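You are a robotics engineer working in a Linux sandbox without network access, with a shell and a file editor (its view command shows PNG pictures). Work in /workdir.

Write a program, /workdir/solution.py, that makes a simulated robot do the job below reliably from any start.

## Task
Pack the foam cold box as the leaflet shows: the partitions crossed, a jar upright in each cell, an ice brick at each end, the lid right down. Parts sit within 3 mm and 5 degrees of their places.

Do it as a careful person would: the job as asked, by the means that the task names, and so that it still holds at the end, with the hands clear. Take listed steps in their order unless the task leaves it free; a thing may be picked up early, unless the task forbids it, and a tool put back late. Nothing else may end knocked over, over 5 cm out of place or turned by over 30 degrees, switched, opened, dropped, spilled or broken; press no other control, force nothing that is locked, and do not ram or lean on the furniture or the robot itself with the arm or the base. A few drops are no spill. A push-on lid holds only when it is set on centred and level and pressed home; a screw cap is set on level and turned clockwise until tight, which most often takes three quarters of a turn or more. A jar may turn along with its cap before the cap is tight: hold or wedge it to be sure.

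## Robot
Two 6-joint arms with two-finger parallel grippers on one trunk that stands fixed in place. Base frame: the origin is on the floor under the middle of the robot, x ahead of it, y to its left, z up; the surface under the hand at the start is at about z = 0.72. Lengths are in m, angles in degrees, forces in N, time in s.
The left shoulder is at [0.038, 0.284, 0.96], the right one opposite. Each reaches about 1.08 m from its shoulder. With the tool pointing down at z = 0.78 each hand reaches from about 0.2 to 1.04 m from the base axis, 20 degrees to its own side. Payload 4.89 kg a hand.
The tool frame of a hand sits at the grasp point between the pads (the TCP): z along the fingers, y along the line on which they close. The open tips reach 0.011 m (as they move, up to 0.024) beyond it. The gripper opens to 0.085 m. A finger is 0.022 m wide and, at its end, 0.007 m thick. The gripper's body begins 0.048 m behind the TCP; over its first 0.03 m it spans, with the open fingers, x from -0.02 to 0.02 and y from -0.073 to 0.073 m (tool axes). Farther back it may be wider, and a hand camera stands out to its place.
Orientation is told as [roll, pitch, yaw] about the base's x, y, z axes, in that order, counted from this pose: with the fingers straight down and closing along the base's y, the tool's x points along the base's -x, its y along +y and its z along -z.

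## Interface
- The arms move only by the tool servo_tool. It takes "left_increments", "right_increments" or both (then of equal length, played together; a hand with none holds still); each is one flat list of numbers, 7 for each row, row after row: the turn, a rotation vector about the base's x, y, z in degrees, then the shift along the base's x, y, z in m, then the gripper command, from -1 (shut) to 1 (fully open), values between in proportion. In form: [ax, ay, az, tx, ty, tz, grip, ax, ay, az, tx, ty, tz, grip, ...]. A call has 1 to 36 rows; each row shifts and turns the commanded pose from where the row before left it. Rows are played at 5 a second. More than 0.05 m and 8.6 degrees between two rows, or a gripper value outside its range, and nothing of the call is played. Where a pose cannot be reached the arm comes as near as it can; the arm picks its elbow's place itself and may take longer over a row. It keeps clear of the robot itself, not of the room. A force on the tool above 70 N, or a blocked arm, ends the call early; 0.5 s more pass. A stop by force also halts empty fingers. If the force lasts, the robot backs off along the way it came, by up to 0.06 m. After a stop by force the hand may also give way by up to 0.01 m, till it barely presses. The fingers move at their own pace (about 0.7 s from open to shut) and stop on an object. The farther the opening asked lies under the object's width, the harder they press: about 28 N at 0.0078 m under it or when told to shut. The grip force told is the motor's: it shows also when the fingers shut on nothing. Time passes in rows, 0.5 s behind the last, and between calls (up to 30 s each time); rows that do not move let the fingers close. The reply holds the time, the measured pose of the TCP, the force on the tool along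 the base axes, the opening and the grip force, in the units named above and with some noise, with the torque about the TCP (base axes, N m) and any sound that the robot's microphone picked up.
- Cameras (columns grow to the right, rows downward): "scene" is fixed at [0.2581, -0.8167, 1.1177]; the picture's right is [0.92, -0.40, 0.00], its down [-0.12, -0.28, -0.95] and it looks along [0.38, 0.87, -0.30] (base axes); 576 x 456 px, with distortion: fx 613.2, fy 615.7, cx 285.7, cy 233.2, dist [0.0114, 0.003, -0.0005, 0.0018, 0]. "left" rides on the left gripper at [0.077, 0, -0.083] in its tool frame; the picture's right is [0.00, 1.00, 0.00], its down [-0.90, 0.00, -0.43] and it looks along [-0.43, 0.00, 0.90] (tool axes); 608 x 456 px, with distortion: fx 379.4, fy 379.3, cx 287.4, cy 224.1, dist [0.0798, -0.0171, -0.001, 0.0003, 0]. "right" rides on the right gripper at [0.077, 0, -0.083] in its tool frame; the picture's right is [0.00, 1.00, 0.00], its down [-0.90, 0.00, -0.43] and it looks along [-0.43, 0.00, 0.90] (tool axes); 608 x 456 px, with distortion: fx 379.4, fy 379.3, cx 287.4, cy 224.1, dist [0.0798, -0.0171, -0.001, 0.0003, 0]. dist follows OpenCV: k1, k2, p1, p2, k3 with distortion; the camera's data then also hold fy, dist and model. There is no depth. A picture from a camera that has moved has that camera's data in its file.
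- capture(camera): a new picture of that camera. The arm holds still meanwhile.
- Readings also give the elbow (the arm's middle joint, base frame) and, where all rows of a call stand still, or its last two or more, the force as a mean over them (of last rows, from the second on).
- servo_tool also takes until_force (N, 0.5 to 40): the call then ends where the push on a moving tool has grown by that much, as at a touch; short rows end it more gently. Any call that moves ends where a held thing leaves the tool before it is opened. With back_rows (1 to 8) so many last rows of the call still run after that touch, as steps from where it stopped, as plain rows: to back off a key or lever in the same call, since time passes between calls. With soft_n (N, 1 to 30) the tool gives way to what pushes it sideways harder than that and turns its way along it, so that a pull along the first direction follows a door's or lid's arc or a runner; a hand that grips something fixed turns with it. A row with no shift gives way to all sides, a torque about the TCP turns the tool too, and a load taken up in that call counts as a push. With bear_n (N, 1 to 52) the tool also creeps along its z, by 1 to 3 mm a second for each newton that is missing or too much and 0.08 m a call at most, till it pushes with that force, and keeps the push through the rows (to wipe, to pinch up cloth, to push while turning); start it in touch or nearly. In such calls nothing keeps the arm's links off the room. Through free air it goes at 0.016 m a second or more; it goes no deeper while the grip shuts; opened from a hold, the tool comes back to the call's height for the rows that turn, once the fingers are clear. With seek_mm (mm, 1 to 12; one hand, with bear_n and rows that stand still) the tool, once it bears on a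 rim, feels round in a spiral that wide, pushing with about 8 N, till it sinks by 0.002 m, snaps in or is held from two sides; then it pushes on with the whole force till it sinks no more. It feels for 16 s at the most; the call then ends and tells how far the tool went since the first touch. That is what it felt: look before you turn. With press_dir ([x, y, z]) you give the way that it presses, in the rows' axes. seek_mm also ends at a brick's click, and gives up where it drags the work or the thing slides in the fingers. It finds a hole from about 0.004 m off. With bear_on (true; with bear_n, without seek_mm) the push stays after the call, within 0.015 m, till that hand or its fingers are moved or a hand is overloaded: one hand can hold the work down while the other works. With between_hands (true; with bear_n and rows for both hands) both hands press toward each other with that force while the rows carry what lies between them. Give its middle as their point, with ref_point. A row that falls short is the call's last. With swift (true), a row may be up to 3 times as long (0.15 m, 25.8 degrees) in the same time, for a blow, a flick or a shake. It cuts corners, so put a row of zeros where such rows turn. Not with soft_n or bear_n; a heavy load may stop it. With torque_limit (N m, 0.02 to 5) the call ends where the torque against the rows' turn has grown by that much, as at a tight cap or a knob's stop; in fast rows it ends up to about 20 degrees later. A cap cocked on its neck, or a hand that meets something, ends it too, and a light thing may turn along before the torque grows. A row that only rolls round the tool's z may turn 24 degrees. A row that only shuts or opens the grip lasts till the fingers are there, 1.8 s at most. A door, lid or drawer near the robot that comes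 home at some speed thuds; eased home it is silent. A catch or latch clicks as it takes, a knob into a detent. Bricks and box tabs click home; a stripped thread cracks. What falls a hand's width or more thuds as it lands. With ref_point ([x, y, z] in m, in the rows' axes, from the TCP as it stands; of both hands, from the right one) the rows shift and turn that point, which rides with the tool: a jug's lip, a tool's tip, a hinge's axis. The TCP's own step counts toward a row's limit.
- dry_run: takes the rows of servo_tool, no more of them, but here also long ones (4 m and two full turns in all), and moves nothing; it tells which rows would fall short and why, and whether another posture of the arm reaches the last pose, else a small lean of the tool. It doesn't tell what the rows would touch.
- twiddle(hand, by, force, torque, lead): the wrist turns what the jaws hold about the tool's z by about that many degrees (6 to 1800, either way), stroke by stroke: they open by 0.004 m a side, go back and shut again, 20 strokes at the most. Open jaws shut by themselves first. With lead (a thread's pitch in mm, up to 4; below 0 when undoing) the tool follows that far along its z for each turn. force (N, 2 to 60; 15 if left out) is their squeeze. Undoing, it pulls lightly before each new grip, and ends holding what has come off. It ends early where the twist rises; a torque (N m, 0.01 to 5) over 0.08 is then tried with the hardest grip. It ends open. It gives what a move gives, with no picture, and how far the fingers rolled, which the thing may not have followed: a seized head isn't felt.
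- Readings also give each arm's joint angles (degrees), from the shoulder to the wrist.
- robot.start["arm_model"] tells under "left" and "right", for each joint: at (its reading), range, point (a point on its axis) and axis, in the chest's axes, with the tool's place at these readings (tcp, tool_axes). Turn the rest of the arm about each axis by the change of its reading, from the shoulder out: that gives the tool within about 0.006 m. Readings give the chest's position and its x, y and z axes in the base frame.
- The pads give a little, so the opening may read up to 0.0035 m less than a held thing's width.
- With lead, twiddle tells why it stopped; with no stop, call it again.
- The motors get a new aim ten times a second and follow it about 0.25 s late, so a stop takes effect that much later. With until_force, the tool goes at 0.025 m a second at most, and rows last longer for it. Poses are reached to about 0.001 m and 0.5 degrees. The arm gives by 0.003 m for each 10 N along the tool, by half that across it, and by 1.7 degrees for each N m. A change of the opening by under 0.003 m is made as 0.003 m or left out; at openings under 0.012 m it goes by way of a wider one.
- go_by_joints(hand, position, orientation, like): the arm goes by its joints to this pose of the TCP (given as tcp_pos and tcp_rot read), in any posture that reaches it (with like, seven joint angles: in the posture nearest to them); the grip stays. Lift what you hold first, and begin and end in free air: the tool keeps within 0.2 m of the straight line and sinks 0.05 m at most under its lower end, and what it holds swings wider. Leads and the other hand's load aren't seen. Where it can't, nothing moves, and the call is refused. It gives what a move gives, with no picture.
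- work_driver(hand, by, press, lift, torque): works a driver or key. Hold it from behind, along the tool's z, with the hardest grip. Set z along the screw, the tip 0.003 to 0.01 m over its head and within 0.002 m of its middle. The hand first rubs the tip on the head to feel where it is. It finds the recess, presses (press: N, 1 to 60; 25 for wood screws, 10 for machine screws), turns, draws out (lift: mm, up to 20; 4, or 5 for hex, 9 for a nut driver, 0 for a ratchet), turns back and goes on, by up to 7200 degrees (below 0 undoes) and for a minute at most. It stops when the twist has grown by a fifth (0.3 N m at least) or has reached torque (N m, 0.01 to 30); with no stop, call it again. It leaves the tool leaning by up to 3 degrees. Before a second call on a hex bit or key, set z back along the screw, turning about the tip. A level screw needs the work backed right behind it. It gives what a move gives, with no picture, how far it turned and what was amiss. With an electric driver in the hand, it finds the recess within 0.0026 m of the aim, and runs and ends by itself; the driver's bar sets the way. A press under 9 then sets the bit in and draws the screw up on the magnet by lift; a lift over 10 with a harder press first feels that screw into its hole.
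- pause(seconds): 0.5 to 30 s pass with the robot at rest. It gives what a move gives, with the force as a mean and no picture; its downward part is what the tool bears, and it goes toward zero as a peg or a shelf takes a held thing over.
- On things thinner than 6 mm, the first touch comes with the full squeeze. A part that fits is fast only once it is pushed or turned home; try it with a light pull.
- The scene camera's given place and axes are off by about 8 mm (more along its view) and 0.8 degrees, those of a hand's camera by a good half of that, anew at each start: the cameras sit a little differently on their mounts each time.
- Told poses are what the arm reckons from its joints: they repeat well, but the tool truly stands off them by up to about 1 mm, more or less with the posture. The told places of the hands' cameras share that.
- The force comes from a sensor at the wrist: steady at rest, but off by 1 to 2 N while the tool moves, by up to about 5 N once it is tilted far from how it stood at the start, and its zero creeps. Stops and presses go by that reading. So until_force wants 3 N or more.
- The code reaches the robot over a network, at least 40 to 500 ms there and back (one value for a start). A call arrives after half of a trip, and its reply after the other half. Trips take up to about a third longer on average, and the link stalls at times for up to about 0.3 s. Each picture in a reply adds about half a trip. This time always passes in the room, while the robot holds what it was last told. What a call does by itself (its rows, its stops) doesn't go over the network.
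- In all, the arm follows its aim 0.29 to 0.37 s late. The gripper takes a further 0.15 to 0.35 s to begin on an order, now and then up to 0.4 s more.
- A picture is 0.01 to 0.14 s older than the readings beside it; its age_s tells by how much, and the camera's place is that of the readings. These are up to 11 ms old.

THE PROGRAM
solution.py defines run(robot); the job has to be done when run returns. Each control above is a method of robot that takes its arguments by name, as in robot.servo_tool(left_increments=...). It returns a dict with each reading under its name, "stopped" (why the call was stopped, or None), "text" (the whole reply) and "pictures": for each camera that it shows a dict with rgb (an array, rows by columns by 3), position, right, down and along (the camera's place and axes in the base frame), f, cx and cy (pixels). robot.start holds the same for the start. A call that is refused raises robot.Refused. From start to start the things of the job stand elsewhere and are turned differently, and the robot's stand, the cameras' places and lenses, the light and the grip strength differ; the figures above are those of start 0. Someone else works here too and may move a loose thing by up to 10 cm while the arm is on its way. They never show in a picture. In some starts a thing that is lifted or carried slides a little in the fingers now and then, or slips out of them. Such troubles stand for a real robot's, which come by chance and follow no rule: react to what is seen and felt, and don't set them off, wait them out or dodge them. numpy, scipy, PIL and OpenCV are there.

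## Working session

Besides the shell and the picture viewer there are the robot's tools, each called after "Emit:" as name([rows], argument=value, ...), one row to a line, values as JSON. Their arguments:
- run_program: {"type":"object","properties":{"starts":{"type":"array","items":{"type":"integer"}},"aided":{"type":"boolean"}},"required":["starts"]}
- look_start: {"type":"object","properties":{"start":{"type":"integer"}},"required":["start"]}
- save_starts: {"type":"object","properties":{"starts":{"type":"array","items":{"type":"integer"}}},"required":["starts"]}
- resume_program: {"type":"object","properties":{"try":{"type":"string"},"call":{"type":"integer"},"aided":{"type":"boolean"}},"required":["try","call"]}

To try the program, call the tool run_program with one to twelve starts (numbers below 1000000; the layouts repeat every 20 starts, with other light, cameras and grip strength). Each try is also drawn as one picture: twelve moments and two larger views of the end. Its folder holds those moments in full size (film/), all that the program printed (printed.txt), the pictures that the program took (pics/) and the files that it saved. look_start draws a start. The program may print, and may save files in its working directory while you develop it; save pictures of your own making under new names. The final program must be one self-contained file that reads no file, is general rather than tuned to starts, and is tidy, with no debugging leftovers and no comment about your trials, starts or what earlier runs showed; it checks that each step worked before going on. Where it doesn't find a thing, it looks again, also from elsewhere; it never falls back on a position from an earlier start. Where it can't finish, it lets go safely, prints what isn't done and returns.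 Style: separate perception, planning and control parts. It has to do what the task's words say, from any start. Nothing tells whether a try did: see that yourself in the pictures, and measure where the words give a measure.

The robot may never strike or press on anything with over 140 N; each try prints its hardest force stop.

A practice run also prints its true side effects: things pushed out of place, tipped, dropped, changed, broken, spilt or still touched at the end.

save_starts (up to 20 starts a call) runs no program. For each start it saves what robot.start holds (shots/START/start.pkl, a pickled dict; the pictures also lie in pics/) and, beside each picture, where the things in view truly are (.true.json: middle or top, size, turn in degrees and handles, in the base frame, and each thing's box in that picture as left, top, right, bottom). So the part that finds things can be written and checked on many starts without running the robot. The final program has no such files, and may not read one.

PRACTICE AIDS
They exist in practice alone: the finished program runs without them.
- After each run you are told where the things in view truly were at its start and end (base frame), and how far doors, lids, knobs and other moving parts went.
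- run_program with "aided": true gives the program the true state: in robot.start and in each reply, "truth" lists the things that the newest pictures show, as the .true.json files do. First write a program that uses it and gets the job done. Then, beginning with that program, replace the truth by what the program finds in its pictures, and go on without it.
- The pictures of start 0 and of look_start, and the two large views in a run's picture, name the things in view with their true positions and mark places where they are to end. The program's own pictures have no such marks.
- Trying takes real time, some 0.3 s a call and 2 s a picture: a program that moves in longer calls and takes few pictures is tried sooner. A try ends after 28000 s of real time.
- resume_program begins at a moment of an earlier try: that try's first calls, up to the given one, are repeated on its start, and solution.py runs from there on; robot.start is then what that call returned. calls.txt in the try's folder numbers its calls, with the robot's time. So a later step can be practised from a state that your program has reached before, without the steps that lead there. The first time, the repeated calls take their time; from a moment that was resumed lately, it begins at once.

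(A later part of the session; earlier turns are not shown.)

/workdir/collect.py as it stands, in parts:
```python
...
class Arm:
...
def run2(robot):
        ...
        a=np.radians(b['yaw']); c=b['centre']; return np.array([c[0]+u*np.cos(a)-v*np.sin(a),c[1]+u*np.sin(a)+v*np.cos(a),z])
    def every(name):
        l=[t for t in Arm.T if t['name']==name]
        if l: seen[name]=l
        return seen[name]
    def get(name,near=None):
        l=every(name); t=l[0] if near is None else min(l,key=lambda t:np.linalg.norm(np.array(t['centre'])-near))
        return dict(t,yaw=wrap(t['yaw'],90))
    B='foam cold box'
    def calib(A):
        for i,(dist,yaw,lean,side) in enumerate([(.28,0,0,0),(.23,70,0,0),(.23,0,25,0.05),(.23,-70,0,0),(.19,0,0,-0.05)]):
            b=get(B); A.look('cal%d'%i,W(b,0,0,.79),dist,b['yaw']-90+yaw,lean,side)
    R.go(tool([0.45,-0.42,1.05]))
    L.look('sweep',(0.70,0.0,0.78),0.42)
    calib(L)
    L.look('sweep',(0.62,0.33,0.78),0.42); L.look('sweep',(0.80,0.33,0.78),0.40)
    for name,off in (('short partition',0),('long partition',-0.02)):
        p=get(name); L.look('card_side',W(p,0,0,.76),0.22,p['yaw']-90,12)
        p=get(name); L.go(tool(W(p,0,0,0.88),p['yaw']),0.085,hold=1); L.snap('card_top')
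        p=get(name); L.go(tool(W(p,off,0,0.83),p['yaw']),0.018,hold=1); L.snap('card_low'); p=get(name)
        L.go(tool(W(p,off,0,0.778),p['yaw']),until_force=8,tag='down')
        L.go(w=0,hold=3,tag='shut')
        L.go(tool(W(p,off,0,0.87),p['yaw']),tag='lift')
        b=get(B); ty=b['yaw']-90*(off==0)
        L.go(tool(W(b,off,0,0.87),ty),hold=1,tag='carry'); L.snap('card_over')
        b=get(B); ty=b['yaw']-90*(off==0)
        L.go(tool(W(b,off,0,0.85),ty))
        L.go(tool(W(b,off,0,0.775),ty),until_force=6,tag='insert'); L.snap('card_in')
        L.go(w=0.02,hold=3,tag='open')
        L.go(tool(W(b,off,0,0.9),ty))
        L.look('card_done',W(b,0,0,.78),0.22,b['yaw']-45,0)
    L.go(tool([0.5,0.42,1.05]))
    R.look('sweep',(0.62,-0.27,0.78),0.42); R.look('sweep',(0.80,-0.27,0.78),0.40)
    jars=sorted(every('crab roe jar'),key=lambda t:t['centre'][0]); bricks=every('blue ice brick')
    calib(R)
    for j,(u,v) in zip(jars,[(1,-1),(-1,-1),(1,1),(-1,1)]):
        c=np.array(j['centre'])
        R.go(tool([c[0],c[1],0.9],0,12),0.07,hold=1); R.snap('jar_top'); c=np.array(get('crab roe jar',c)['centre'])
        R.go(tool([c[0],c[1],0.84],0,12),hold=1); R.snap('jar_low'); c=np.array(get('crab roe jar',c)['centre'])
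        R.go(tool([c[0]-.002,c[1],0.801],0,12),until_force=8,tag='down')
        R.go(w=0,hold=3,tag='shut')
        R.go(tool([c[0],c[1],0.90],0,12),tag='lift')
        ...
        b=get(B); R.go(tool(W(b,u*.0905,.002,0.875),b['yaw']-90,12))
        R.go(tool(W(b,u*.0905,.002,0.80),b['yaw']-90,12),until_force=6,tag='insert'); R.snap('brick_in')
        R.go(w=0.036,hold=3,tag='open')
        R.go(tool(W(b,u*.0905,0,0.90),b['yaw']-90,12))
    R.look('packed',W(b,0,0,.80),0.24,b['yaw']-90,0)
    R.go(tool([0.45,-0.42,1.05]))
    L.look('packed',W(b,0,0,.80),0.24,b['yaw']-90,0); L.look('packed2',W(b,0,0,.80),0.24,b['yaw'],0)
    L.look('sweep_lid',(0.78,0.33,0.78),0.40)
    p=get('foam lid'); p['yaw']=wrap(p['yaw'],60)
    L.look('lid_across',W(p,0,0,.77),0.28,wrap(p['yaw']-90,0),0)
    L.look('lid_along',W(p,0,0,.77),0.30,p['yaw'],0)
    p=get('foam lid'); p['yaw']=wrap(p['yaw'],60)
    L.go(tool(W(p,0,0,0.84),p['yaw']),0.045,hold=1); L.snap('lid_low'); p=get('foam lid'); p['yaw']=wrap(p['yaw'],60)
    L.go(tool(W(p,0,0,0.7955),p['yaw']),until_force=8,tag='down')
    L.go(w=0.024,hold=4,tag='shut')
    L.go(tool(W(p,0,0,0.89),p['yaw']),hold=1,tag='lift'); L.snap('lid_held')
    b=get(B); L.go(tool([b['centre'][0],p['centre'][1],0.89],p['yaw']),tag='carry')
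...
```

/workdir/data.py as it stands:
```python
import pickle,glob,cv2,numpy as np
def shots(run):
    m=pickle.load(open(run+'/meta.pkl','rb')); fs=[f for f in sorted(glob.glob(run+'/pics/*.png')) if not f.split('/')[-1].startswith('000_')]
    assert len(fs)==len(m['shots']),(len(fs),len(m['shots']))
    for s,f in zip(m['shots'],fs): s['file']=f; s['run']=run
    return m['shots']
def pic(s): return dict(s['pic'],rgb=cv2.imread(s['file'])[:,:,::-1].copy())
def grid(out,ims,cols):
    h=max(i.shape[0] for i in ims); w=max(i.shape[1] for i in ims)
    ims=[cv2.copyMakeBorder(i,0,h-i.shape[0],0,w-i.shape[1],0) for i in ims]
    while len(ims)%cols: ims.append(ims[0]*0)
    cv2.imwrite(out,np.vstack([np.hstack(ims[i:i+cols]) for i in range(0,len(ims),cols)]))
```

View /workdir/tmp/a.png

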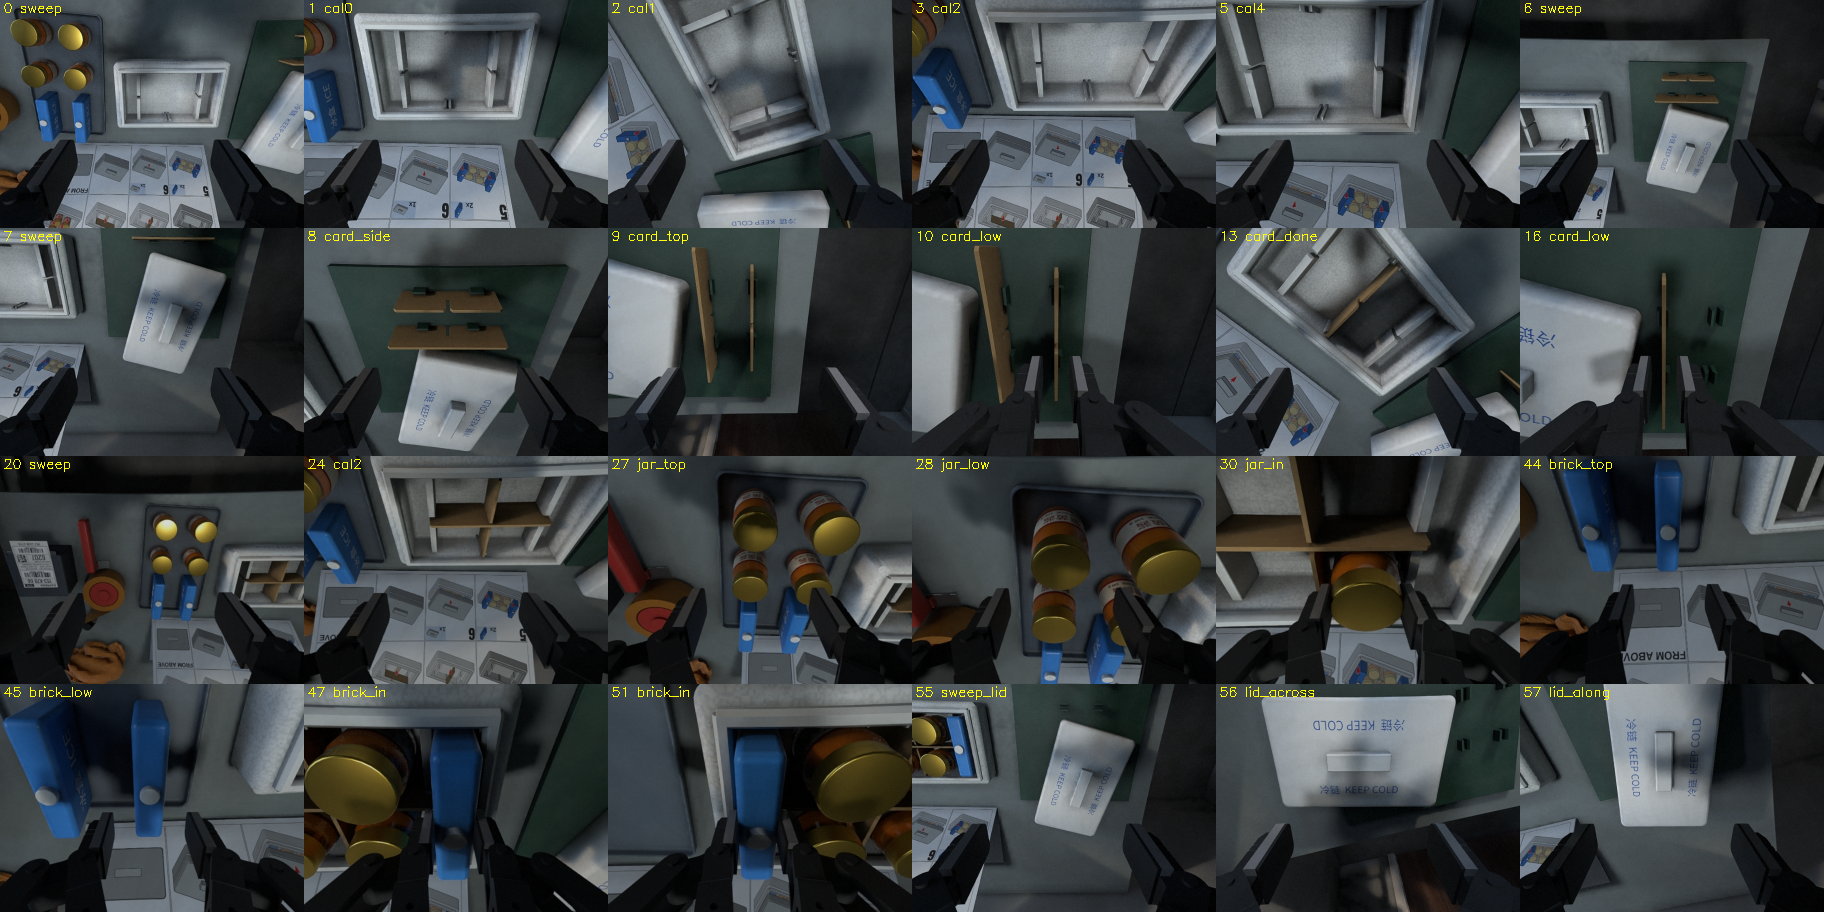

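View /workdir/tmp/b.png

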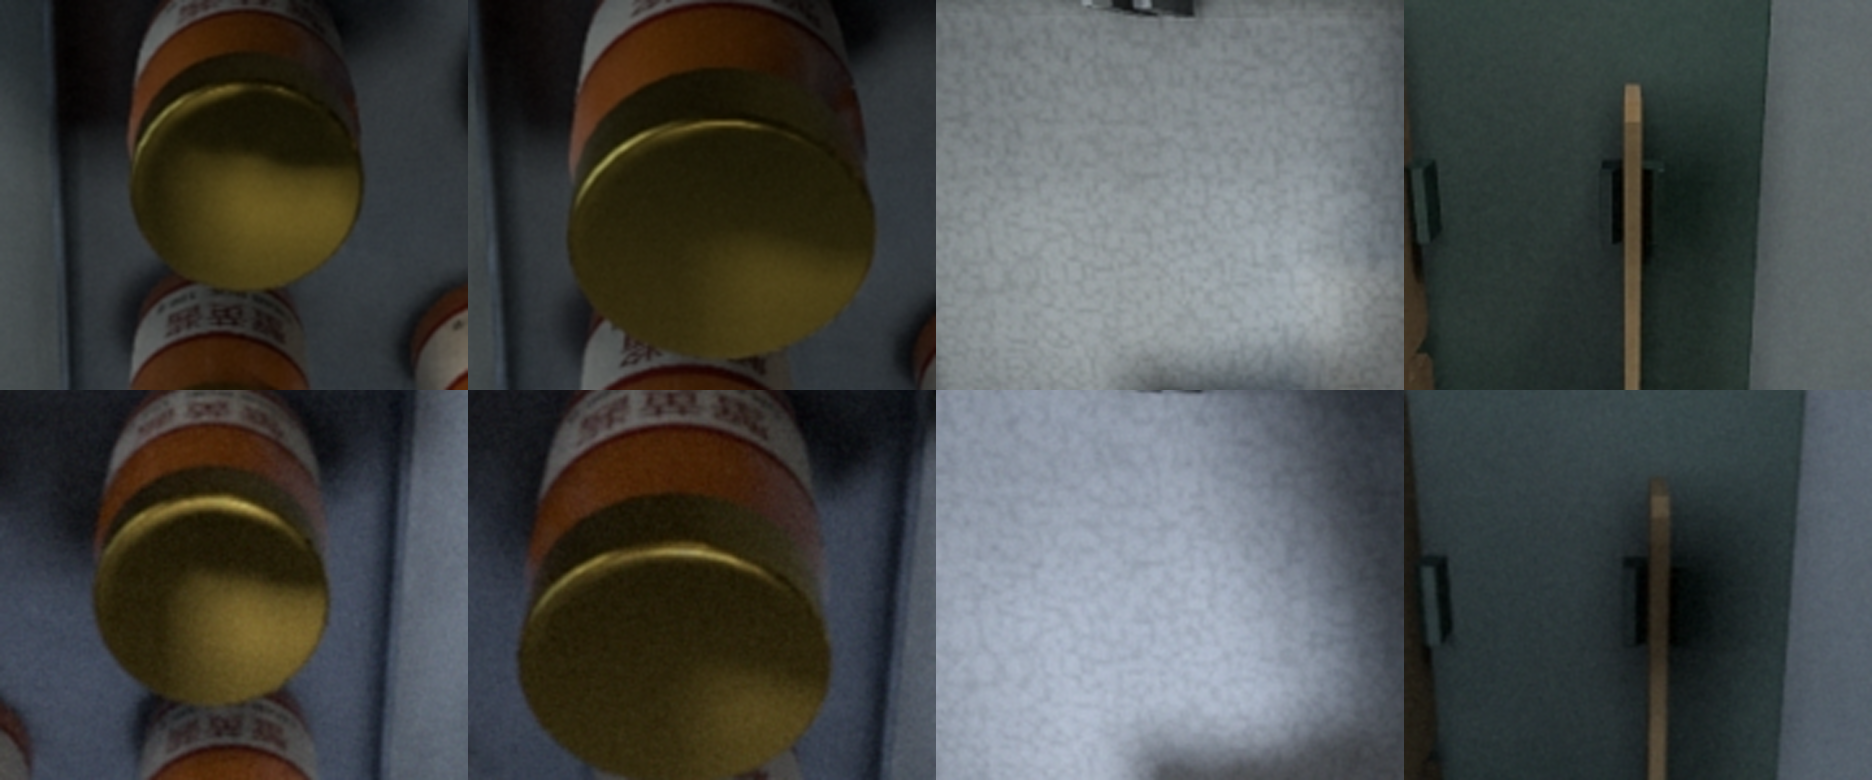

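```bash
mkdir -p /workdir/src && cd /workdir && cat > src/a_geometry.py <<'E'
import itertools
from dataclasses import dataclass, field

import cv2
import numpy as np
from scipy.optimize import least_squares
from scipy.spatial.transform import Rotation

# ============================================================================
# Geometry: poses are 4 x 4 matrices, lengths are in m, angles in degrees.
# ============================================================================

TABLE = 0.72
DOWN = np.diag([-1.0, 1.0, -1.0])
CAMERA_PLACE = np.array([0.077, 0.0, -0.083])
FULL_OPENING = 0.085


def frame(position=(0, 0, 0), rotation=np.eye(3)):
    pose = np.eye(4)
    pose[:3, :3], pose[:3, 3] = rotation, position
    return pose


def upright(x=0.0, y=0.0, z=0.0, yaw=0.0):
    return frame((x, y, z), Rotation.from_euler("z", yaw, degrees=True).as_matrix())


def nudge(step):
    """Pose for a shift step[:3] and a rotation vector step[3:]."""
    return frame(step[:3], cv2.Rodrigues(np.radians(step[3:]))[0])


def apply(pose, points):
    return np.asarray(points) @ pose[:3, :3].T + pose[:3, 3]


def relative(origin, pose):
    return np.linalg.inv(origin) @ pose


def yaw_of(pose):
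    return np.degrees(np.arctan2(pose[1, 0], pose[0, 0]))


def tilt_of(pose):
    return np.degrees(np.arccos(np.clip(pose[2, 2], -1, 1)))


def wrap(angle, about=0.0, period=180.0):
    return (angle - about + period / 2) % period - period / 2 + about


def apart(a, b):
    """Level distance between two poses."""
    return np.linalg.norm(a[:2, 3] - b[:2, 3])


def tip_length(opening):
    """How far the finger tips reach beyond the TCP."""
    return np.interp(opening, [0.026, 0.048, 0.06, 0.085], [0.024, 0.022, 0.019, 0.011])
E
cat > src/b_shapes.py <<'E'


# ============================================================================
# Perception: things are known by the outlines of their convex pieces.
# ============================================================================

# Mixes of red, green and blue in which a colour stands out from what is round it.
HUES = {"tan": (1.0, -0.5, -0.5), "gold": (-0.6, 1.6, -1.0), "blue": (-1.0, 0.0, 1.0)}
# The least change per pixel that counts as an edge.
EDGE_SLOPE = {"light": 0.022, "tan": 0.012, "gold": 0.012, "blue": 0.016}


def rectangle(half_x, half_y, z):
    return np.array([(x, y, z) for x in (-half_x, half_x) for y in (-half_y, half_y)])


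def disc(radius, z):
    angles = np.linspace(0, 2 * np.pi, 48, endpoint=False)
    return np.c_[radius * np.cos(angles), radius * np.sin(angles), np.full(48, z)]


def rounded_block(half_x, half_y, bottom, top, radius):
    octant = np.array([step for step in itertools.product(range(5), repeat=3) if sum(step) == 4], float)
    octant *= radius / np.linalg.norm(octant, axis=1, keepdims=True)
    corner = np.array([half_x, half_y, (top - bottom) / 2]) - radius + octant
    corners = [corner * signs for signs in itertools.product((-1, 1), repeat=3)]
    return np.vstack(corners) + (0, 0, (top + bottom) / 2)


def card_corners(half, top_cut=0.004, foot_cut=0.004):
    profile = [(half - foot_cut, 0), (half, foot_cut), (half, 0.05 - top_cut), (half - top_cut, 0.05)]
    return np.array([(side * x, y, z) for x, z in profile for side in (-1, 1) for y in (-0.0015, 0.0015)])


@dataclass(eq=False)
class Piece:
    """A convex set of points; `sign` is 1 if it has more of the channel than its surroundings."""
    points: np.ndarray
    channel: str
    sign: int = 1


@dataclass(eq=False)
class Shape:
    """A kind of thing, with its origin under its middle and x along its length."""
    name: str
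    pieces: list
    top: float
    rest: float = TABLE
    round: bool = False

    @property
    def points(self):
        return np.vstack([piece.points for piece in self.pieces])


BOX = Shape("box", [Piece(rectangle(0.1125, 0.0675, 0.07), "light"),
                    Piece(rectangle(0.1065, 0.062, 0.07), "light", -1)], top=0.07)
LID = Shape("lid", [Piece(rounded_block(0.125, 0.08, 0, 0.04, 0.006), "light")], top=0.04, rest=TABLE + 0.009)
SHORT_CARD = Shape("short partition", [Piece(card_corners(0.059), "tan")], top=0.05, rest=TABLE + 0.009)
LONG_CARD = Shape("long partition", [Piece(card_corners(0.075), "tan")], top=0.05, rest=TABLE + 0.009)
JAR = Shape("jar", [Piece(np.vstack([disc(0.0232, 0.060), disc(0.0232, 0.0708), disc(0.022, 0.072)]), "gold")],
            top=0.072, rest=TABLE + 0.004, round=True)
BRICK = Shape("ice brick", [Piece(rounded_block(0.056, 0.013, 0, 0.066, 0.005), "blue"),
                            Piece(np.vstack([disc(0.0075, 0.066), disc(0.0075, 0.071)]), "blue", -1)],
              top=0.066, rest=TABLE + 0.004)
E
cat > src/c_vision.py <<'E'


class View:
    """A hand camera's picture, with the parts of it that are hidden."""

    def __init__(self, picture, mount=np.eye(4)):
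        u, _, vt = np.linalg.svd(np.array([picture["right"], picture["down"], picture["along"]], float).T)
        self.told = frame(picture["position"], u @ vt)
        self.pose = self.told @ mount
        self.focal = np.array([picture["f"], picture.get("fy", picture["f"])])
        self.centre = np.array([picture["cx"], picture["cy"]])
        self.distortion = picture.get("dist", np.zeros(5))
        self.rgb = cv2.GaussianBlur(np.asarray(picture["rgb"], np.float32), (0, 0), 0.7)
        self.clear = np.zeros(self.rgb.shape[:2], np.float32)
        self.clear[3:-3, 3:-3] = 1
        self.channels = {}

    def flat(self, points, camera=None):
        """Points as an ideal camera of focal length 1 sees them."""
        camera = self.pose if camera is None else camera
        local = (points - camera[:3, 3]) @ camera[:3, :3]
        return local[..., :2] / np.maximum(local[..., 2:], 0.005)

    def project(self, points, camera=None):
        x, y = np.moveaxis(self.flat(points, camera), -1, 0)
        k1, k2, p1, p2, k3 = self.distortion
        r2 = np.minimum(x * x + y * y, 1.5)
        radial = 1 + r2 * (k1 + r2 * (k2 + r2 * k3))
        bent = [x * radial + 2 * p1 * x * y + p2 * (r2 + 2 * x * x),
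                y * radial + 2 * p2 * x * y + p1 * (r2 + 2 * y * y)]
        return np.stack(bent, -1) * self.focal + self.centre

    def hide(self, points, margin=6):
        hull = cv2.convexHull(np.clip(self.project(points), -5000, 5000).astype(np.int32))
        cv2.fillConvexPoly(self.clear, hull, 0)
        cv2.polylines(self.clear, [hull], True, 0, 2 * margin)

    def hide_fingers(self, tool, opening):
        tip, inner = tip_length(opening), opening / 2
        finger = [(0.011, inner, tip), (0.011, inner + 0.008, tip), (0.014, inner + 0.016, tip - 0.016),
                  (0.016, inner + 0.02, tip - 0.04), (-0.011, inner, tip), (-0.02, inner, -0.048)]
        linkage = [(0.02, inner, tip - 0.04), (0.02, inner + 0.03, tip - 0.04), (0.02, 0.075, -0.048),
                   (-0.02, 0.075, -0.048), (-0.02, inner - 0.012, -0.048)]
        for part, side in itertools.product((finger, linkage), (-1, 1)):
            self.hide(apply(tool, np.array(part) * (1, side, 1)))

    def channel(self, name):
        if name not in self.channels:
            total = self.rgb.sum(axis=2) + 20
            self.channels[name] = np.log(total) if name == "light" else self.rgb @ np.float32(HUES[name]) / total
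        return self.channels[name]


def sample(image, pixels):
    """Interpolates an image at pixel positions of any shape; zero outside it."""
    grid = np.float32(np.clip(pixels, -100, 5000)).reshape(len(pixels), -1, 2)
    return cv2.remap(image, grid[..., 0], grid[..., 1], cv2.INTER_LINEAR).reshape(pixels.shape[:-1])


def outline(piece, pose, view, spacing):
    """Points of the piece's silhouette, about `spacing` pixels apart, and its direction at them."""
    flat = view.flat(apply(pose, piece.points)) * view.focal
    ring = cv2.convexHull(np.float32(flat), returnPoints=False)[:, 0]
    ring = np.append(ring, ring[0])
    run = np.append(0, np.cumsum(np.linalg.norm(np.diff(flat[ring], axis=0), axis=1)))
    count = int(np.clip(run[-1] / spacing, 16, 400))
    stations = (np.arange(count) + 0.5) * run[-1] / count
    side = np.searchsorted(run, stations) - 1
    corners = piece.points[ring]
    along = corners[side + 1] - corners[side]
    points = corners[side] + along * ((stations - run[side]) / np.diff(run)[side])[:, None]
    return points, along / np.linalg.norm(along, axis=1, keepdims=True)


def outward(start, end):
    """Unit normals of an outline's steps from `start` to `end`."""
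    step = end - start
    return step[:, ::-1] * (1, -1) / np.maximum(np.linalg.norm(step, axis=1, keepdims=True), 1e-12)


@dataclass
class Edges:
    """Visible outline points of a shape and the edges found beside them."""
    points: np.ndarray
    normals: np.ndarray
    pixels: np.ndarray
    found: np.ndarray
    visible: float

    def misfit(self, view, pose, camera=None):
        return ((view.project(apply(pose, self.points), camera) - self.pixels) * self.normals).sum(axis=1)


def find_edges(shape, pose, view, reach, floor=-np.inf):
    """Looks `reach` pixels to both sides of the outline above the height `floor`."""
    offsets = np.arange(-reach - 1, reach + 1.1, 0.5)
    columns, total = [], 0
    for piece in shape.pieces:
        points, along = outline(piece, pose, view, spacing=5)
        placed = apply(pose, points)
        pixels = view.project(placed)
        normals = outward(pixels, view.project(apply(pose, points + 1e-4 * along)))
        total += np.sum(placed[:, 2] > floor)
        keep = (placed[:, 2] > floor) & (sample(view.clear, pixels[:, None])[:, 0] > 0.99)
        if not keep.any():
            continue
        points, pixels, normals = points[keep], pixels[keep], normals[keep]
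        across = pixels[:, None] + offsets[:, None] * normals[:, None]
        strip = across[:, :, None] + np.arange(-2, 3)[:, None] * (normals[:, ::-1] * (1, -1))[:, None, None]
        profile = sample(view.channel(piece.channel), strip).mean(axis=2)
        slope = piece.sign * (profile[:, :-2] - profile[:, 2:]) / EDGE_SLOPE[piece.channel]
        before, middle, after = slope[:, :-2], slope[:, 1:-1], slope[:, 2:]
        peak = (middle > 1) & (middle >= before) & (middle > after) & (sample(view.clear, across)[:, 2:-2] > 0.5)
        merit = peak * np.sqrt(np.abs(middle)) * np.exp(-(offsets[2:-2] / reach) ** 2)
        best = np.arange(len(points)), merit.argmax(axis=1)
        bend = np.minimum(before[best] - 2 * middle[best] + after[best], -1e-6)
        offset = offsets[2:-2][best[1]] + 0.25 * np.clip((before[best] - after[best]) / bend, -1, 1)
        columns.append((points, normals, pixels + offset[:, None] * normals, merit[best] > 0))
    if not columns:
        return Edges(np.zeros((0, 3)), np.zeros((0, 2)), np.zeros((0, 2)), np.zeros(0, bool), 0.0)
    points, normals, pixels, found = (np.concatenate(column) for column in zip(*columns))
    return Edges(points, normals, pixels, found, len(points) / total)


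@dataclass
class Fit:
    """A pose, the share of the outline that is in view, and the share of that which lies on edges."""
    pose: np.ndarray
    visible: float
    support: float
    edges: Edges = field(repr=False)


LEVEL = np.array([0.01, 0.01, 0.0002, 0.02, 0.02, 5.0])
FREE = np.array([0.01, 0.01, 0.005, 1.5, 1.5, 5.0])


def refine(shape, pose, view, leeway=LEVEL, reaches=(8, 5, 3, 2.5, 2.5), floor=-np.inf):
    """Draws a pose onto the picture's edges; `leeway` is how far it may be off along and about its axes."""
    pivot = upright(z=shape.top)
    leeway = np.array(leeway) * ((1, 1, 1, 1, 1, 1e-3) if shape.round else 1)

    def moved(step):
        return pose @ pivot @ nudge(step * leeway) @ upright(z=-shape.top)

    step = np.zeros(6)
    for reach in reaches:
        edges = find_edges(shape, moved(step), view, reach, floor)
        misfit = edges.misfit(view, moved(step))
        slopes = np.array([edges.misfit(view, moved(step + 0.01 * axis)) - misfit for axis in np.eye(6)]).T / 0.01
        change = np.zeros(6)
        for scale in np.geomspace(reach, reach / 4, 5):
            weights = 0.3 * edges.found / (1 + ((misfit + slopes @ change) / scale) ** 2) ** 2
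            weighted = slopes.T * weights
            change = np.linalg.solve(weighted @ slopes + np.eye(6), -weighted @ misfit - step)
        step += change
    edges = find_edges(shape, moved(step), view, 2.5, floor)
    edges.found &= np.abs(edges.misfit(view, moved(step))) < 1.6
    return Fit(moved(step), edges.visible, edges.found.sum() / max(len(edges.found), 1), edges)


class Plan:
    """A view redrawn as seen from straight above, true to scale at one height."""
    CELL = 0.002

    def __init__(self, view, height, centre, half):
        self.view, self.height = view, height
        self.size = 2 * int(half / self.CELL) + 1
        self.corner = np.asarray(centre[:2]) - self.size // 2 * self.CELL
        rows, columns = np.mgrid[:self.size, :self.size] * self.CELL
        self.pixels = view.project(np.stack([columns + self.corner[0], rows + self.corner[1],
                                             np.full_like(rows, height)], -1))
        self.clear = cv2.erode(np.float32(sample(view.clear, self.pixels) > 0.99), np.ones((5, 5)))
        self.fields = {}

    def cells(self, points):
        eye = self.view.pose[:3, 3]
        on_plane = eye + (points - eye) * ((self.height - eye[2]) / (points[:, 2:] - eye[2]))
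        return (on_plane[:, :2] - self.corner) / self.CELL

    def directions(self, name):
        """Which way the channel grows at each cell: a unit vector at an edge, shorter elsewhere."""
        if name not in self.fields:
            image = sample(cv2.GaussianBlur(self.view.channel(name), (0, 0), 1.0), self.pixels)
            growth = np.stack([cv2.Sobel(image, -1, 1, 0), cv2.Sobel(image, -1, 0, 1)], -1) / 8
            length = np.sqrt((growth ** 2).sum(axis=2) + (1.5 * EDGE_SLOPE[name]) ** 2)
            self.fields[name] = cv2.GaussianBlur(growth * (self.clear / length)[..., None], (0, 0), 0.7)
        return self.fields[name]

    def likeness(self, shape, pose, span, floor):
        """How well the shape's outline agrees with the edges, for shifts of up to `span` cells."""
        total, count = np.zeros((2 * span + 1, 2 * span + 1), np.float32), 1
        for piece in shape.pieces:
            points, along = outline(piece, pose, self.view, spacing=9)
            placed = apply(pose, points)
            above = placed[:, 2] > floor
            cells = self.cells(placed[above])
            normals = outward(cells, self.cells(apply(pose, points + 1e-4 * along)[above]))
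            directions = self.directions(piece.channel)
            windows = np.lib.stride_tricks.sliding_window_view(directions, total.shape, axis=(0, 1))
            first = np.clip(np.round(cells).astype(int) - span, 0, len(windows) - 1)
            total += piece.sign * np.tensordot(np.float32(normals), windows[first[:, 1], first[:, 0]], 2)
            count += len(cells)
        return total / count


def detect(shape, view, centre, radius, yaws=None, rest=None, leeway=LEVEL, floor=-np.inf, most=8):
    """Fits of the shape standing within `radius` of `centre`, the likeliest first."""
    rest = shape.rest if rest is None else rest
    extent = np.linalg.norm(shape.points[:, :2], axis=1).max()
    if shape.round:
        yaws = [0.0]
    elif yaws is None:
        yaws = np.arange(0, 180, np.degrees(0.006 / extent))
    span = int(min(radius, 0.04) / Plan.CELL)
    plan = Plan(view, rest + shape.top, centre, radius + extent + 0.1)
    tiles = int(np.ceil(radius / 0.08 - 0.5))
    guesses = []
    for shift in itertools.product(np.arange(-tiles, tiles + 1) * 0.08, repeat=2):
        x, y = np.add(centre[:2], shift)
        if np.any(np.abs(view.flat(np.array([x, y, plan.height]))) > (0.9, 0.7)):
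            continue
        scores = np.array([plan.likeness(shape, upright(x, y, rest, yaw), span, floor) for yaw in yaws])
        best = scores.max(axis=0)
        for row, column in np.argwhere((best > 0.2) & (best == cv2.dilate(best, np.ones((7, 7))))):
            guesses.append((best[row, column], upright(x + (column - span) * Plan.CELL, y + (row - span) * Plan.CELL,
                                                       rest, yaws[scores[:, row, column].argmax()])))
    fits = []
    for _, guess in sorted(guesses, key=lambda guess: -guess[0]):
        if len(fits) < most and all(apart(guess, fit.pose) > 0.012 for fit in fits):
            fits.append(refine(shape, guess, view, leeway, (5, 3, 2.5, 2.5), floor))
    return sorted(fits, key=lambda fit: -fit.support * np.sqrt(fit.visible))


def calibrate(views, fits):
    """The camera's true place on its mount and the box's pose, from views of the box; also the misfit in pixels."""
    leeway = np.array([0.004, 0.004, 0.004, 0.5, 0.5, 0.5])
    corners = BOX.pieces[0].points
    seen = [view.project(apply(fit.pose, corners)) for view, fit in zip(views, fits)]
    first = upright(*fits[0].pose[:2, 3], TABLE, yaw_of(fits[0].pose))
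    flips = [corners if abs(wrap(yaw_of(fit.pose) - yaw_of(first), period=360)) < 90 else corners[::-1] for fit in fits]

    def unpack(values):
        return nudge(values[:6] * leeway), first @ upright(values[6] / 100, values[7] / 100, 0, values[8])

    def misfits(values):
        mount, box = unpack(values)
        return np.concatenate([(view.project(apply(box, points), view.told @ mount) - pixels).ravel()
                               for view, points, pixels in zip(views, flips, seen)])

    values = least_squares(lambda values: np.append(misfits(values), values[:6]), np.zeros(9), loss="soft_l1").x
    return (*unpack(values), np.sqrt(np.mean(misfits(values) ** 2)))
E
cat > dev.py <<'E'
import glob,time
exec(''.join(open(f).read() for f in sorted(glob.glob('/workdir/src/[abc]_*.py'))))
from data import *
NAMES={'foam cold box':BOX,'foam lid':LID,'short partition':SHORT_CARD,'long partition':LONG_CARD,'crab roe jar':JAR,'blue ice brick':BRICK}
def truths(T,shape):
    out=[]
    for t in T:
        if NAMES.get(t['name']) is shape:
            c=t['centre']; out.append(upright(c[0],c[1],c[2]-t['size'][2]/2,t['yaw']+(90 if shape is BRICK else 0)))
    return out
def mkview(s,mount=np.eye(4)):
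    v=View(pic(s),mount); v.hide_fingers(s['tcp'],s['w']); return v
def err(p,t):
    d=relative(t,p); return np.r_[d[:3,3]*1000,wrap(yaw_of(d)),tilt_of(d)].round(1)
def draw(v,fits,k=1.0,text='',crop=None):
    im=v.rgb[:,:,::-1]; im=(np.clip(im/np.percentile(im,99.5),0,1)**.7*255).astype(np.uint8)
    im=im.copy(); im[v.clear<.5]=im[v.clear<.5]//2+np.uint8([40,0,40])
    o=np.zeros(2)
    if crop: im=im[crop[1]:crop[3],crop[0]:crop[2]]; o=np.array(crop[:2])
    im=cv2.resize(im,None,fx=k,fy=k,interpolation=cv2.INTER_CUBIC)
    for f in fits:
        for p,ok in zip(v.project(apply(f.pose,f.edges.points)),f.edges.found):
            cv2.circle(im,tuple(np.round(((p-o+.5)*k-.5)*8).astype(int)),8,(0,255,0) if ok else (0,0,255),-1,cv2.LINE_AA,3)
    cv2.putText(im,text,(3,14),0,.5,(0,255,255)); return im
E
cat > t1.py <<'E'
from dev import *
ims=[]
for r in ('runs/006_start23','runs/006_start25'):
    S=shots(r)
    for side in ('left','right'):
        vs=[];fs=[]
        for s in S:
            if s['side']==side and s['name'].startswith('cal'):
                v=mkview(s); t=truths(s['truth'],BOX)[0]; t0=time.time()
                f=detect(BOX,v,t[:3,3],0.03,yaws=yaw_of(t)+np.arange(-4,5,2),leeway=FREE,most=2)[0]
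                print(s['name'],err(f.pose,t),round(f.visible,2),round(f.support,2),round(time.time()-t0,2)); vs.append(v); fs.append(f)
                if side=='left' and s['name'] in('cal0','cal1','cal2'): ims.append(draw(v,[f],1.0))
        m,b,rms=calibrate(vs,fs); print(side,(m[:3,3]*1000).round(1),Rotation.from_matrix(m[:3,:3]).as_rotvec(degrees=True).round(2),err(b,t),rms)
grid('tmp/a.png',ims,3)
E
python3 t1.py
```

```text
cal0 [ 3.7 -1.7  2.2 -0.1  0.7] 1.0 0.65 0.05
cal1 [ 8.9 -5.7  3.4  0.1  3.5] 0.66 0.62 0.05
cal2 [ 5.2 -7.4 -0.5 -0.2  0.5] 0.92 0.66 0.05
cal3 [-23.8  -4.3   2.8  -0.7   1.7] 0.62 0.73 0.04
cal4 [ 6.3 -5.9 -1.8  0.2  0.9] 0.43 0.78 0.04
left [ 9.8 12.   9.3] [-0.56 -0.99 -0.31] [-1.8 11.3  0.  -0.5  0. ] 13.75137833597254
cal0 [ 2.5 -2.7 -0.  -0.   0.8] 1.0 0.6 0.04
cal1 [ 8.9 -8.   3.3 -0.4  1.5] 0.65 0.63 0.04
cal2 [  3.2 -10.1   1.   -2.    3.9] 0.91 0.57 0.04
cal3 [-10.8  -4.1   3.8  -0.8   1.7] 0.65 0.75 0.04
cal4 [ 0.3 -6.5 -1.8  1.2  1.4] 0.43 0.67 0.04
right [0.4 6.7 4.1] [-0.3  -0.26 -0.7 ] [2.3 2.1 0.  0.9 0. ] 8.608592308143157
cal0 [-15.1 -13.9   1.8  -0.2   0.3] 1.0 0.66 0.04
cal1 [-3.2 -4.7  3.6 -0.1  0.3] 0.69 0.78 0.04
cal2 [-14.1   1.8  -1.9   0.    0.3] 0.87 0.67 0.04
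cal3 [ 2.8  2.5 -0.3 -0.8  1.8] 0.7 0.53 0.04
cal4 [-4.7  0.4  1.7 -0.3  0.4] 0.56 0.67 0.04
left [-1.6 -5.3  0.8] [-0.42 -0.92 -0.21] [ 0.6 -3.2  0.  -0.5  0. ] 9.463439992011281
cal0 [ 6.8  3.3  3.6 -0.1  0.7] 1.0 0.7 0.04
cal1 [-4.1  3.7 -5.4 -0.1  0.2] 0.71 0.84 0.04
cal2 [ 7.8 -3.3  2.5 -0.2  0.4] 0.94 0.73 0.04
cal3 [-12.1  -2.3  -5.3  -0.1   0.3] 0.66 0.89 0.04
cal4 [ 3.6  1.9 -1.5 -1.2  1.9] 0.62 0.4 0.03
right [10.6  3.3  1.6] [-0.22 -0.6   1.35] [-7.7  5.8  0.  -2.5  0. ] 8.43088709071862
```

View /workdir/tmp/a.png

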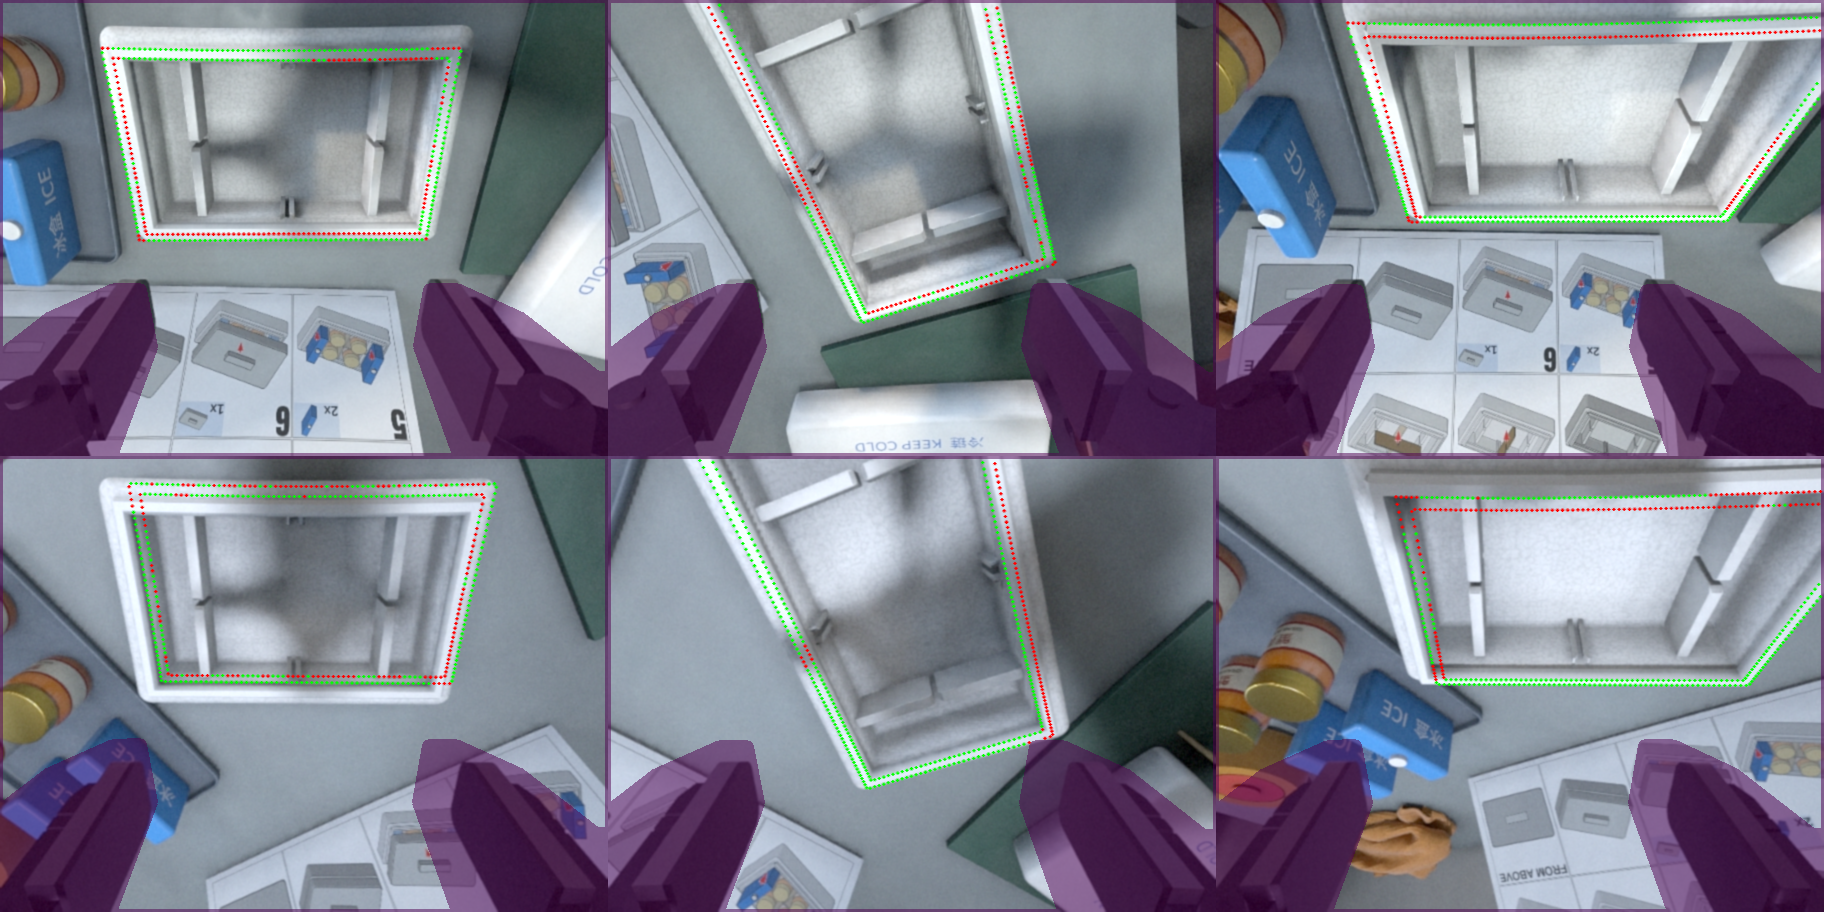

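```bash
cd /workdir && cat > t2.py <<'E'
from dev import *
ims=[]
for r,i in (('runs/006_start23',1),('runs/006_start25',1)):
    S=shots(r); v=mkview(S[i]); v.clear[:]=1
    ims.append(draw(v,[],2.35,crop=(85,10,495,255)))
for r,i in (('runs/006_start23',22),('runs/006_start25',22)):
    S=shots(r); v=mkview(S[i if r[-1]=='5' else 22]); v.clear[:]=1
    ims.append(draw(v,[],2.35,crop=(85,10,495,255)))
grid('tmp/a.png',ims,2)
E
python3 t2.py
```

```text
(no output)
```

View /workdir/tmp/a.png

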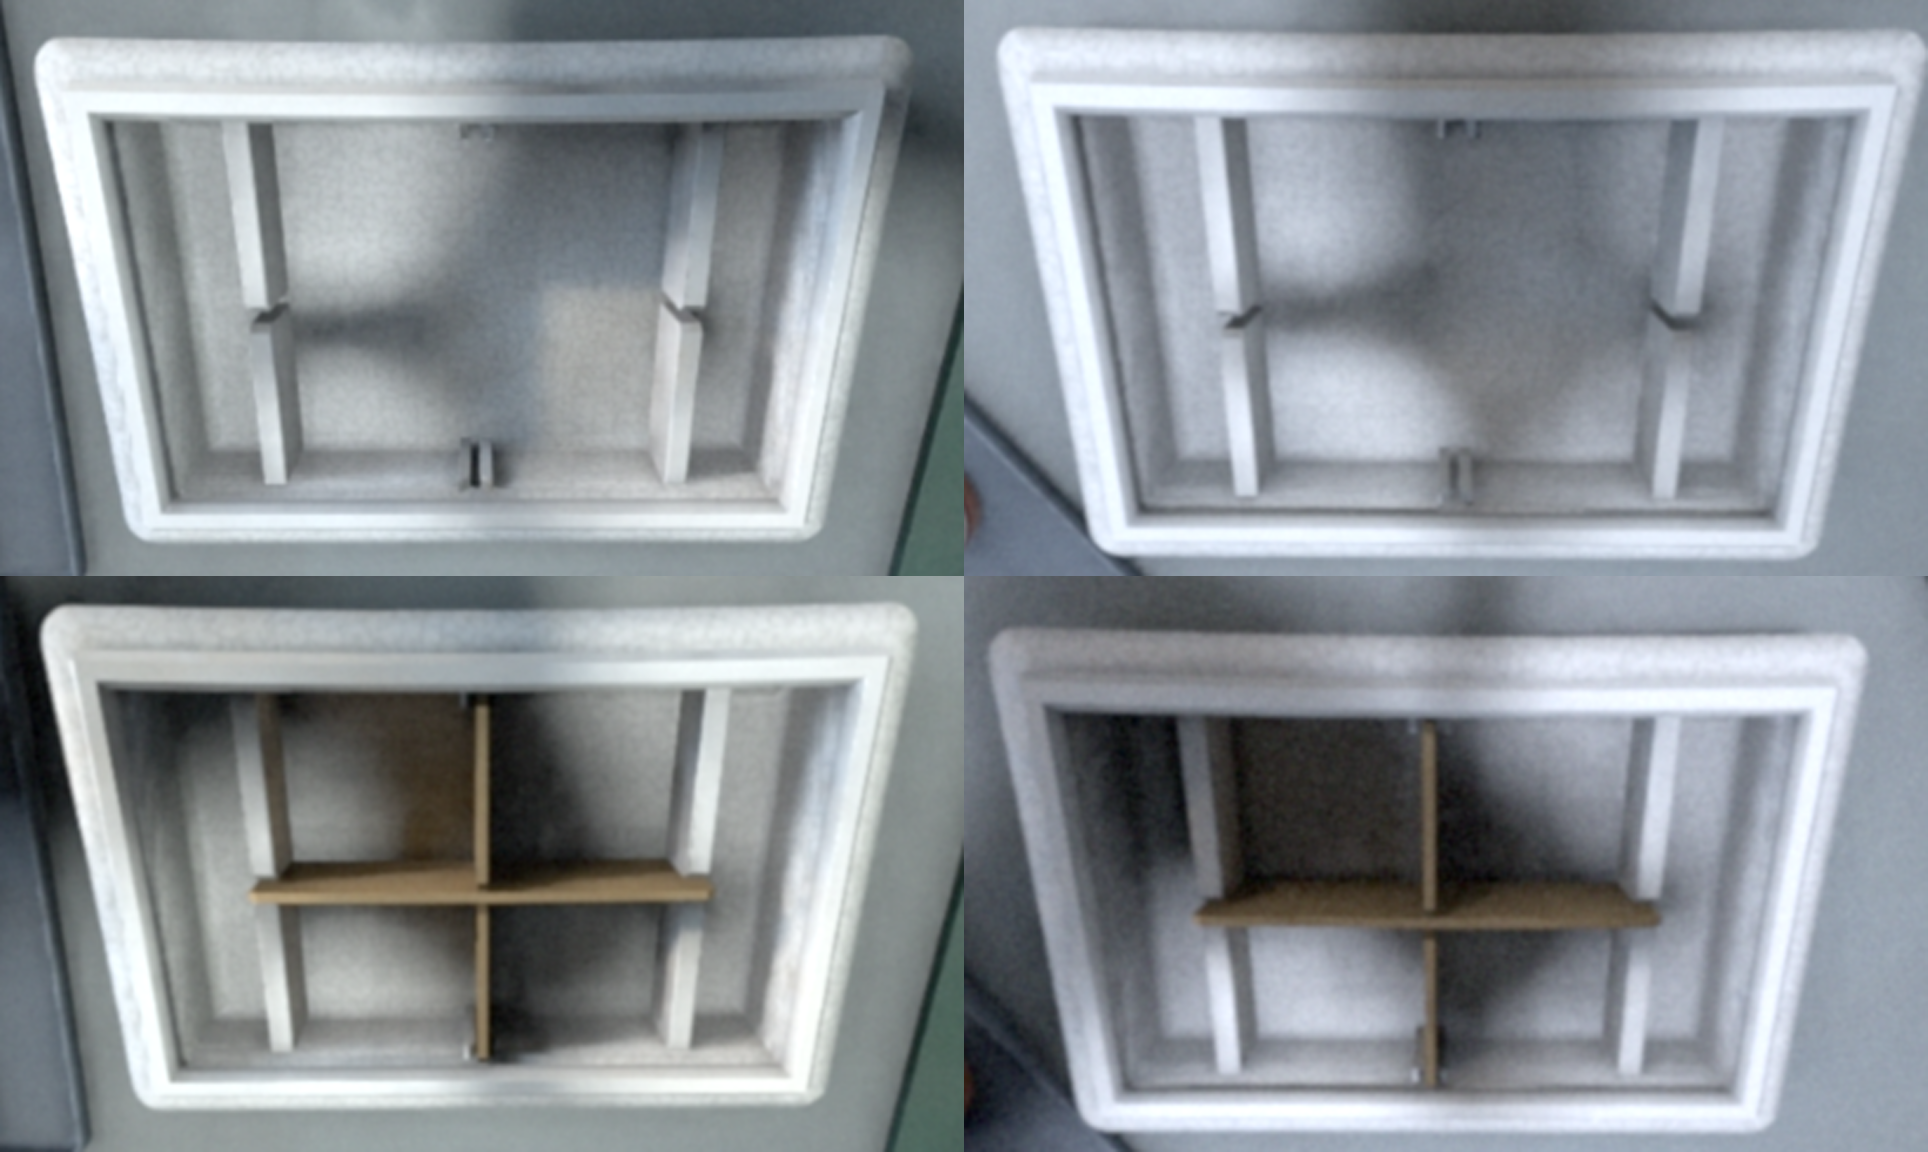

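```bash
cd /workdir && python3 - <<'E'
s=open('src/b_shapes.py').read()
a=s.index('BOX = Shape'); b=s.index('LID = Shape')
s=s[:a]+'''BOX = Shape("box", [Piece(rectangle(0.1065, 0.062, 0.07), "light", -1),
                    Piece(rectangle(0.1125, 0.0675, 0.07), "light"),
                    Piece(rounded_block(0.125, 0.08, 0, 0.062, 0.008), "light")]
            + [Piece(rectangle(0.004, 0.0278, 0.049) + (x, y, 0), "light")
               for x in (-0.072, 0.072) for y in (-0.0322, 0.0322)], top=0.07)
'''+s[b:]
open('src/b_shapes.py','w').write(s)
E
python3 t1.py
```

```text
cal0 [ 0.3 -3.1 -5.5 -0.   0.5] 1.0 0.93 0.08
cal1 [ 3.  -1.9 -5.8  0.   0.5] 0.7 0.85 0.07
cal2 [ 5.3 -7.4 -0.5 -0.2  0.5] 0.81 0.49 0.08
cal3 [-1.8 -0.4 -5.7 -0.1  0.2] 0.71 0.87 0.07
cal4 [ 2.2 -7.7  1.2  0.4  1.3] 0.51 0.59 0.07
left [-1.3  9.8 -0.4] [1.14 0.06 0.49] [ 1.6 -0.7  0.  -0.7  0. ] 5.022357150715338
cal0 [ 2.4 -3.1  0.4 -0.   0.9] 1.0 0.54 0.07
cal1 [ 9.2 -7.7  5.1 -0.4  1.9] 0.64 0.6 0.07
cal2 [ 2.4 -5.3 -1.5 -0.7  1.8] 0.8 0.42 0.07
cal3 [-2.9 -0.2 -8.5 -0.2  1. ] 0.7 0.88 0.07
cal4 [ 0.6 -7.8  0.1  0.3  0.9] 0.5 0.6 0.04
right [-8.   4.9  2. ] [-0.18  1.06 -0.96] [5.6 0.1 0.  1.3 0. ] 4.28828978596342
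cal0 [-3.2 -5.2  5.  -0.1  2.6] 1.0 0.68 0.07
cal1 [-5.5 -6.   1.3  0.4  2.1] 0.73 0.43 0.07
cal2 [-4.4 -4.1  3.4 -0.5  1.9] 0.78 0.52 0.05
cal3 [31.9 -1.4  2.  -0.1  3.2] 0.83 0.52 0.07
cal4 [-0.6  0.2  2.  -0.3  0.2] 0.59 0.61 0.05
left [ -3.8 -13.2  -3.9] [-0.19 -0.51  0.37] [  4.7 -13.3   0.   -0.7   0. ] 12.980890422500199
cal0 [ 3.7  1.7 -4.3 -0.2  0.7] 1.0 0.87 0.07
cal1 [-1.7  3.7 -4.8 -0.2  0.1] 0.72 0.88 0.07
cal2 [ 3.3  2.1 -2.3 -0.5  1.7] 0.82 0.71 0.07
cal3 [ 3.6 -3.  -4.3 -0.2  0.8] 0.72 0.9 0.07
cal4 [ 4.5  0.3 -0.4 -0.7  1.4] 0.57 0.55 0.05
right [ 0.9  3.9 -2.5] [0.98 0.41 0.68] [-0.3 -0.8  0.  -0.7  0. ] 2.78947851104473
```

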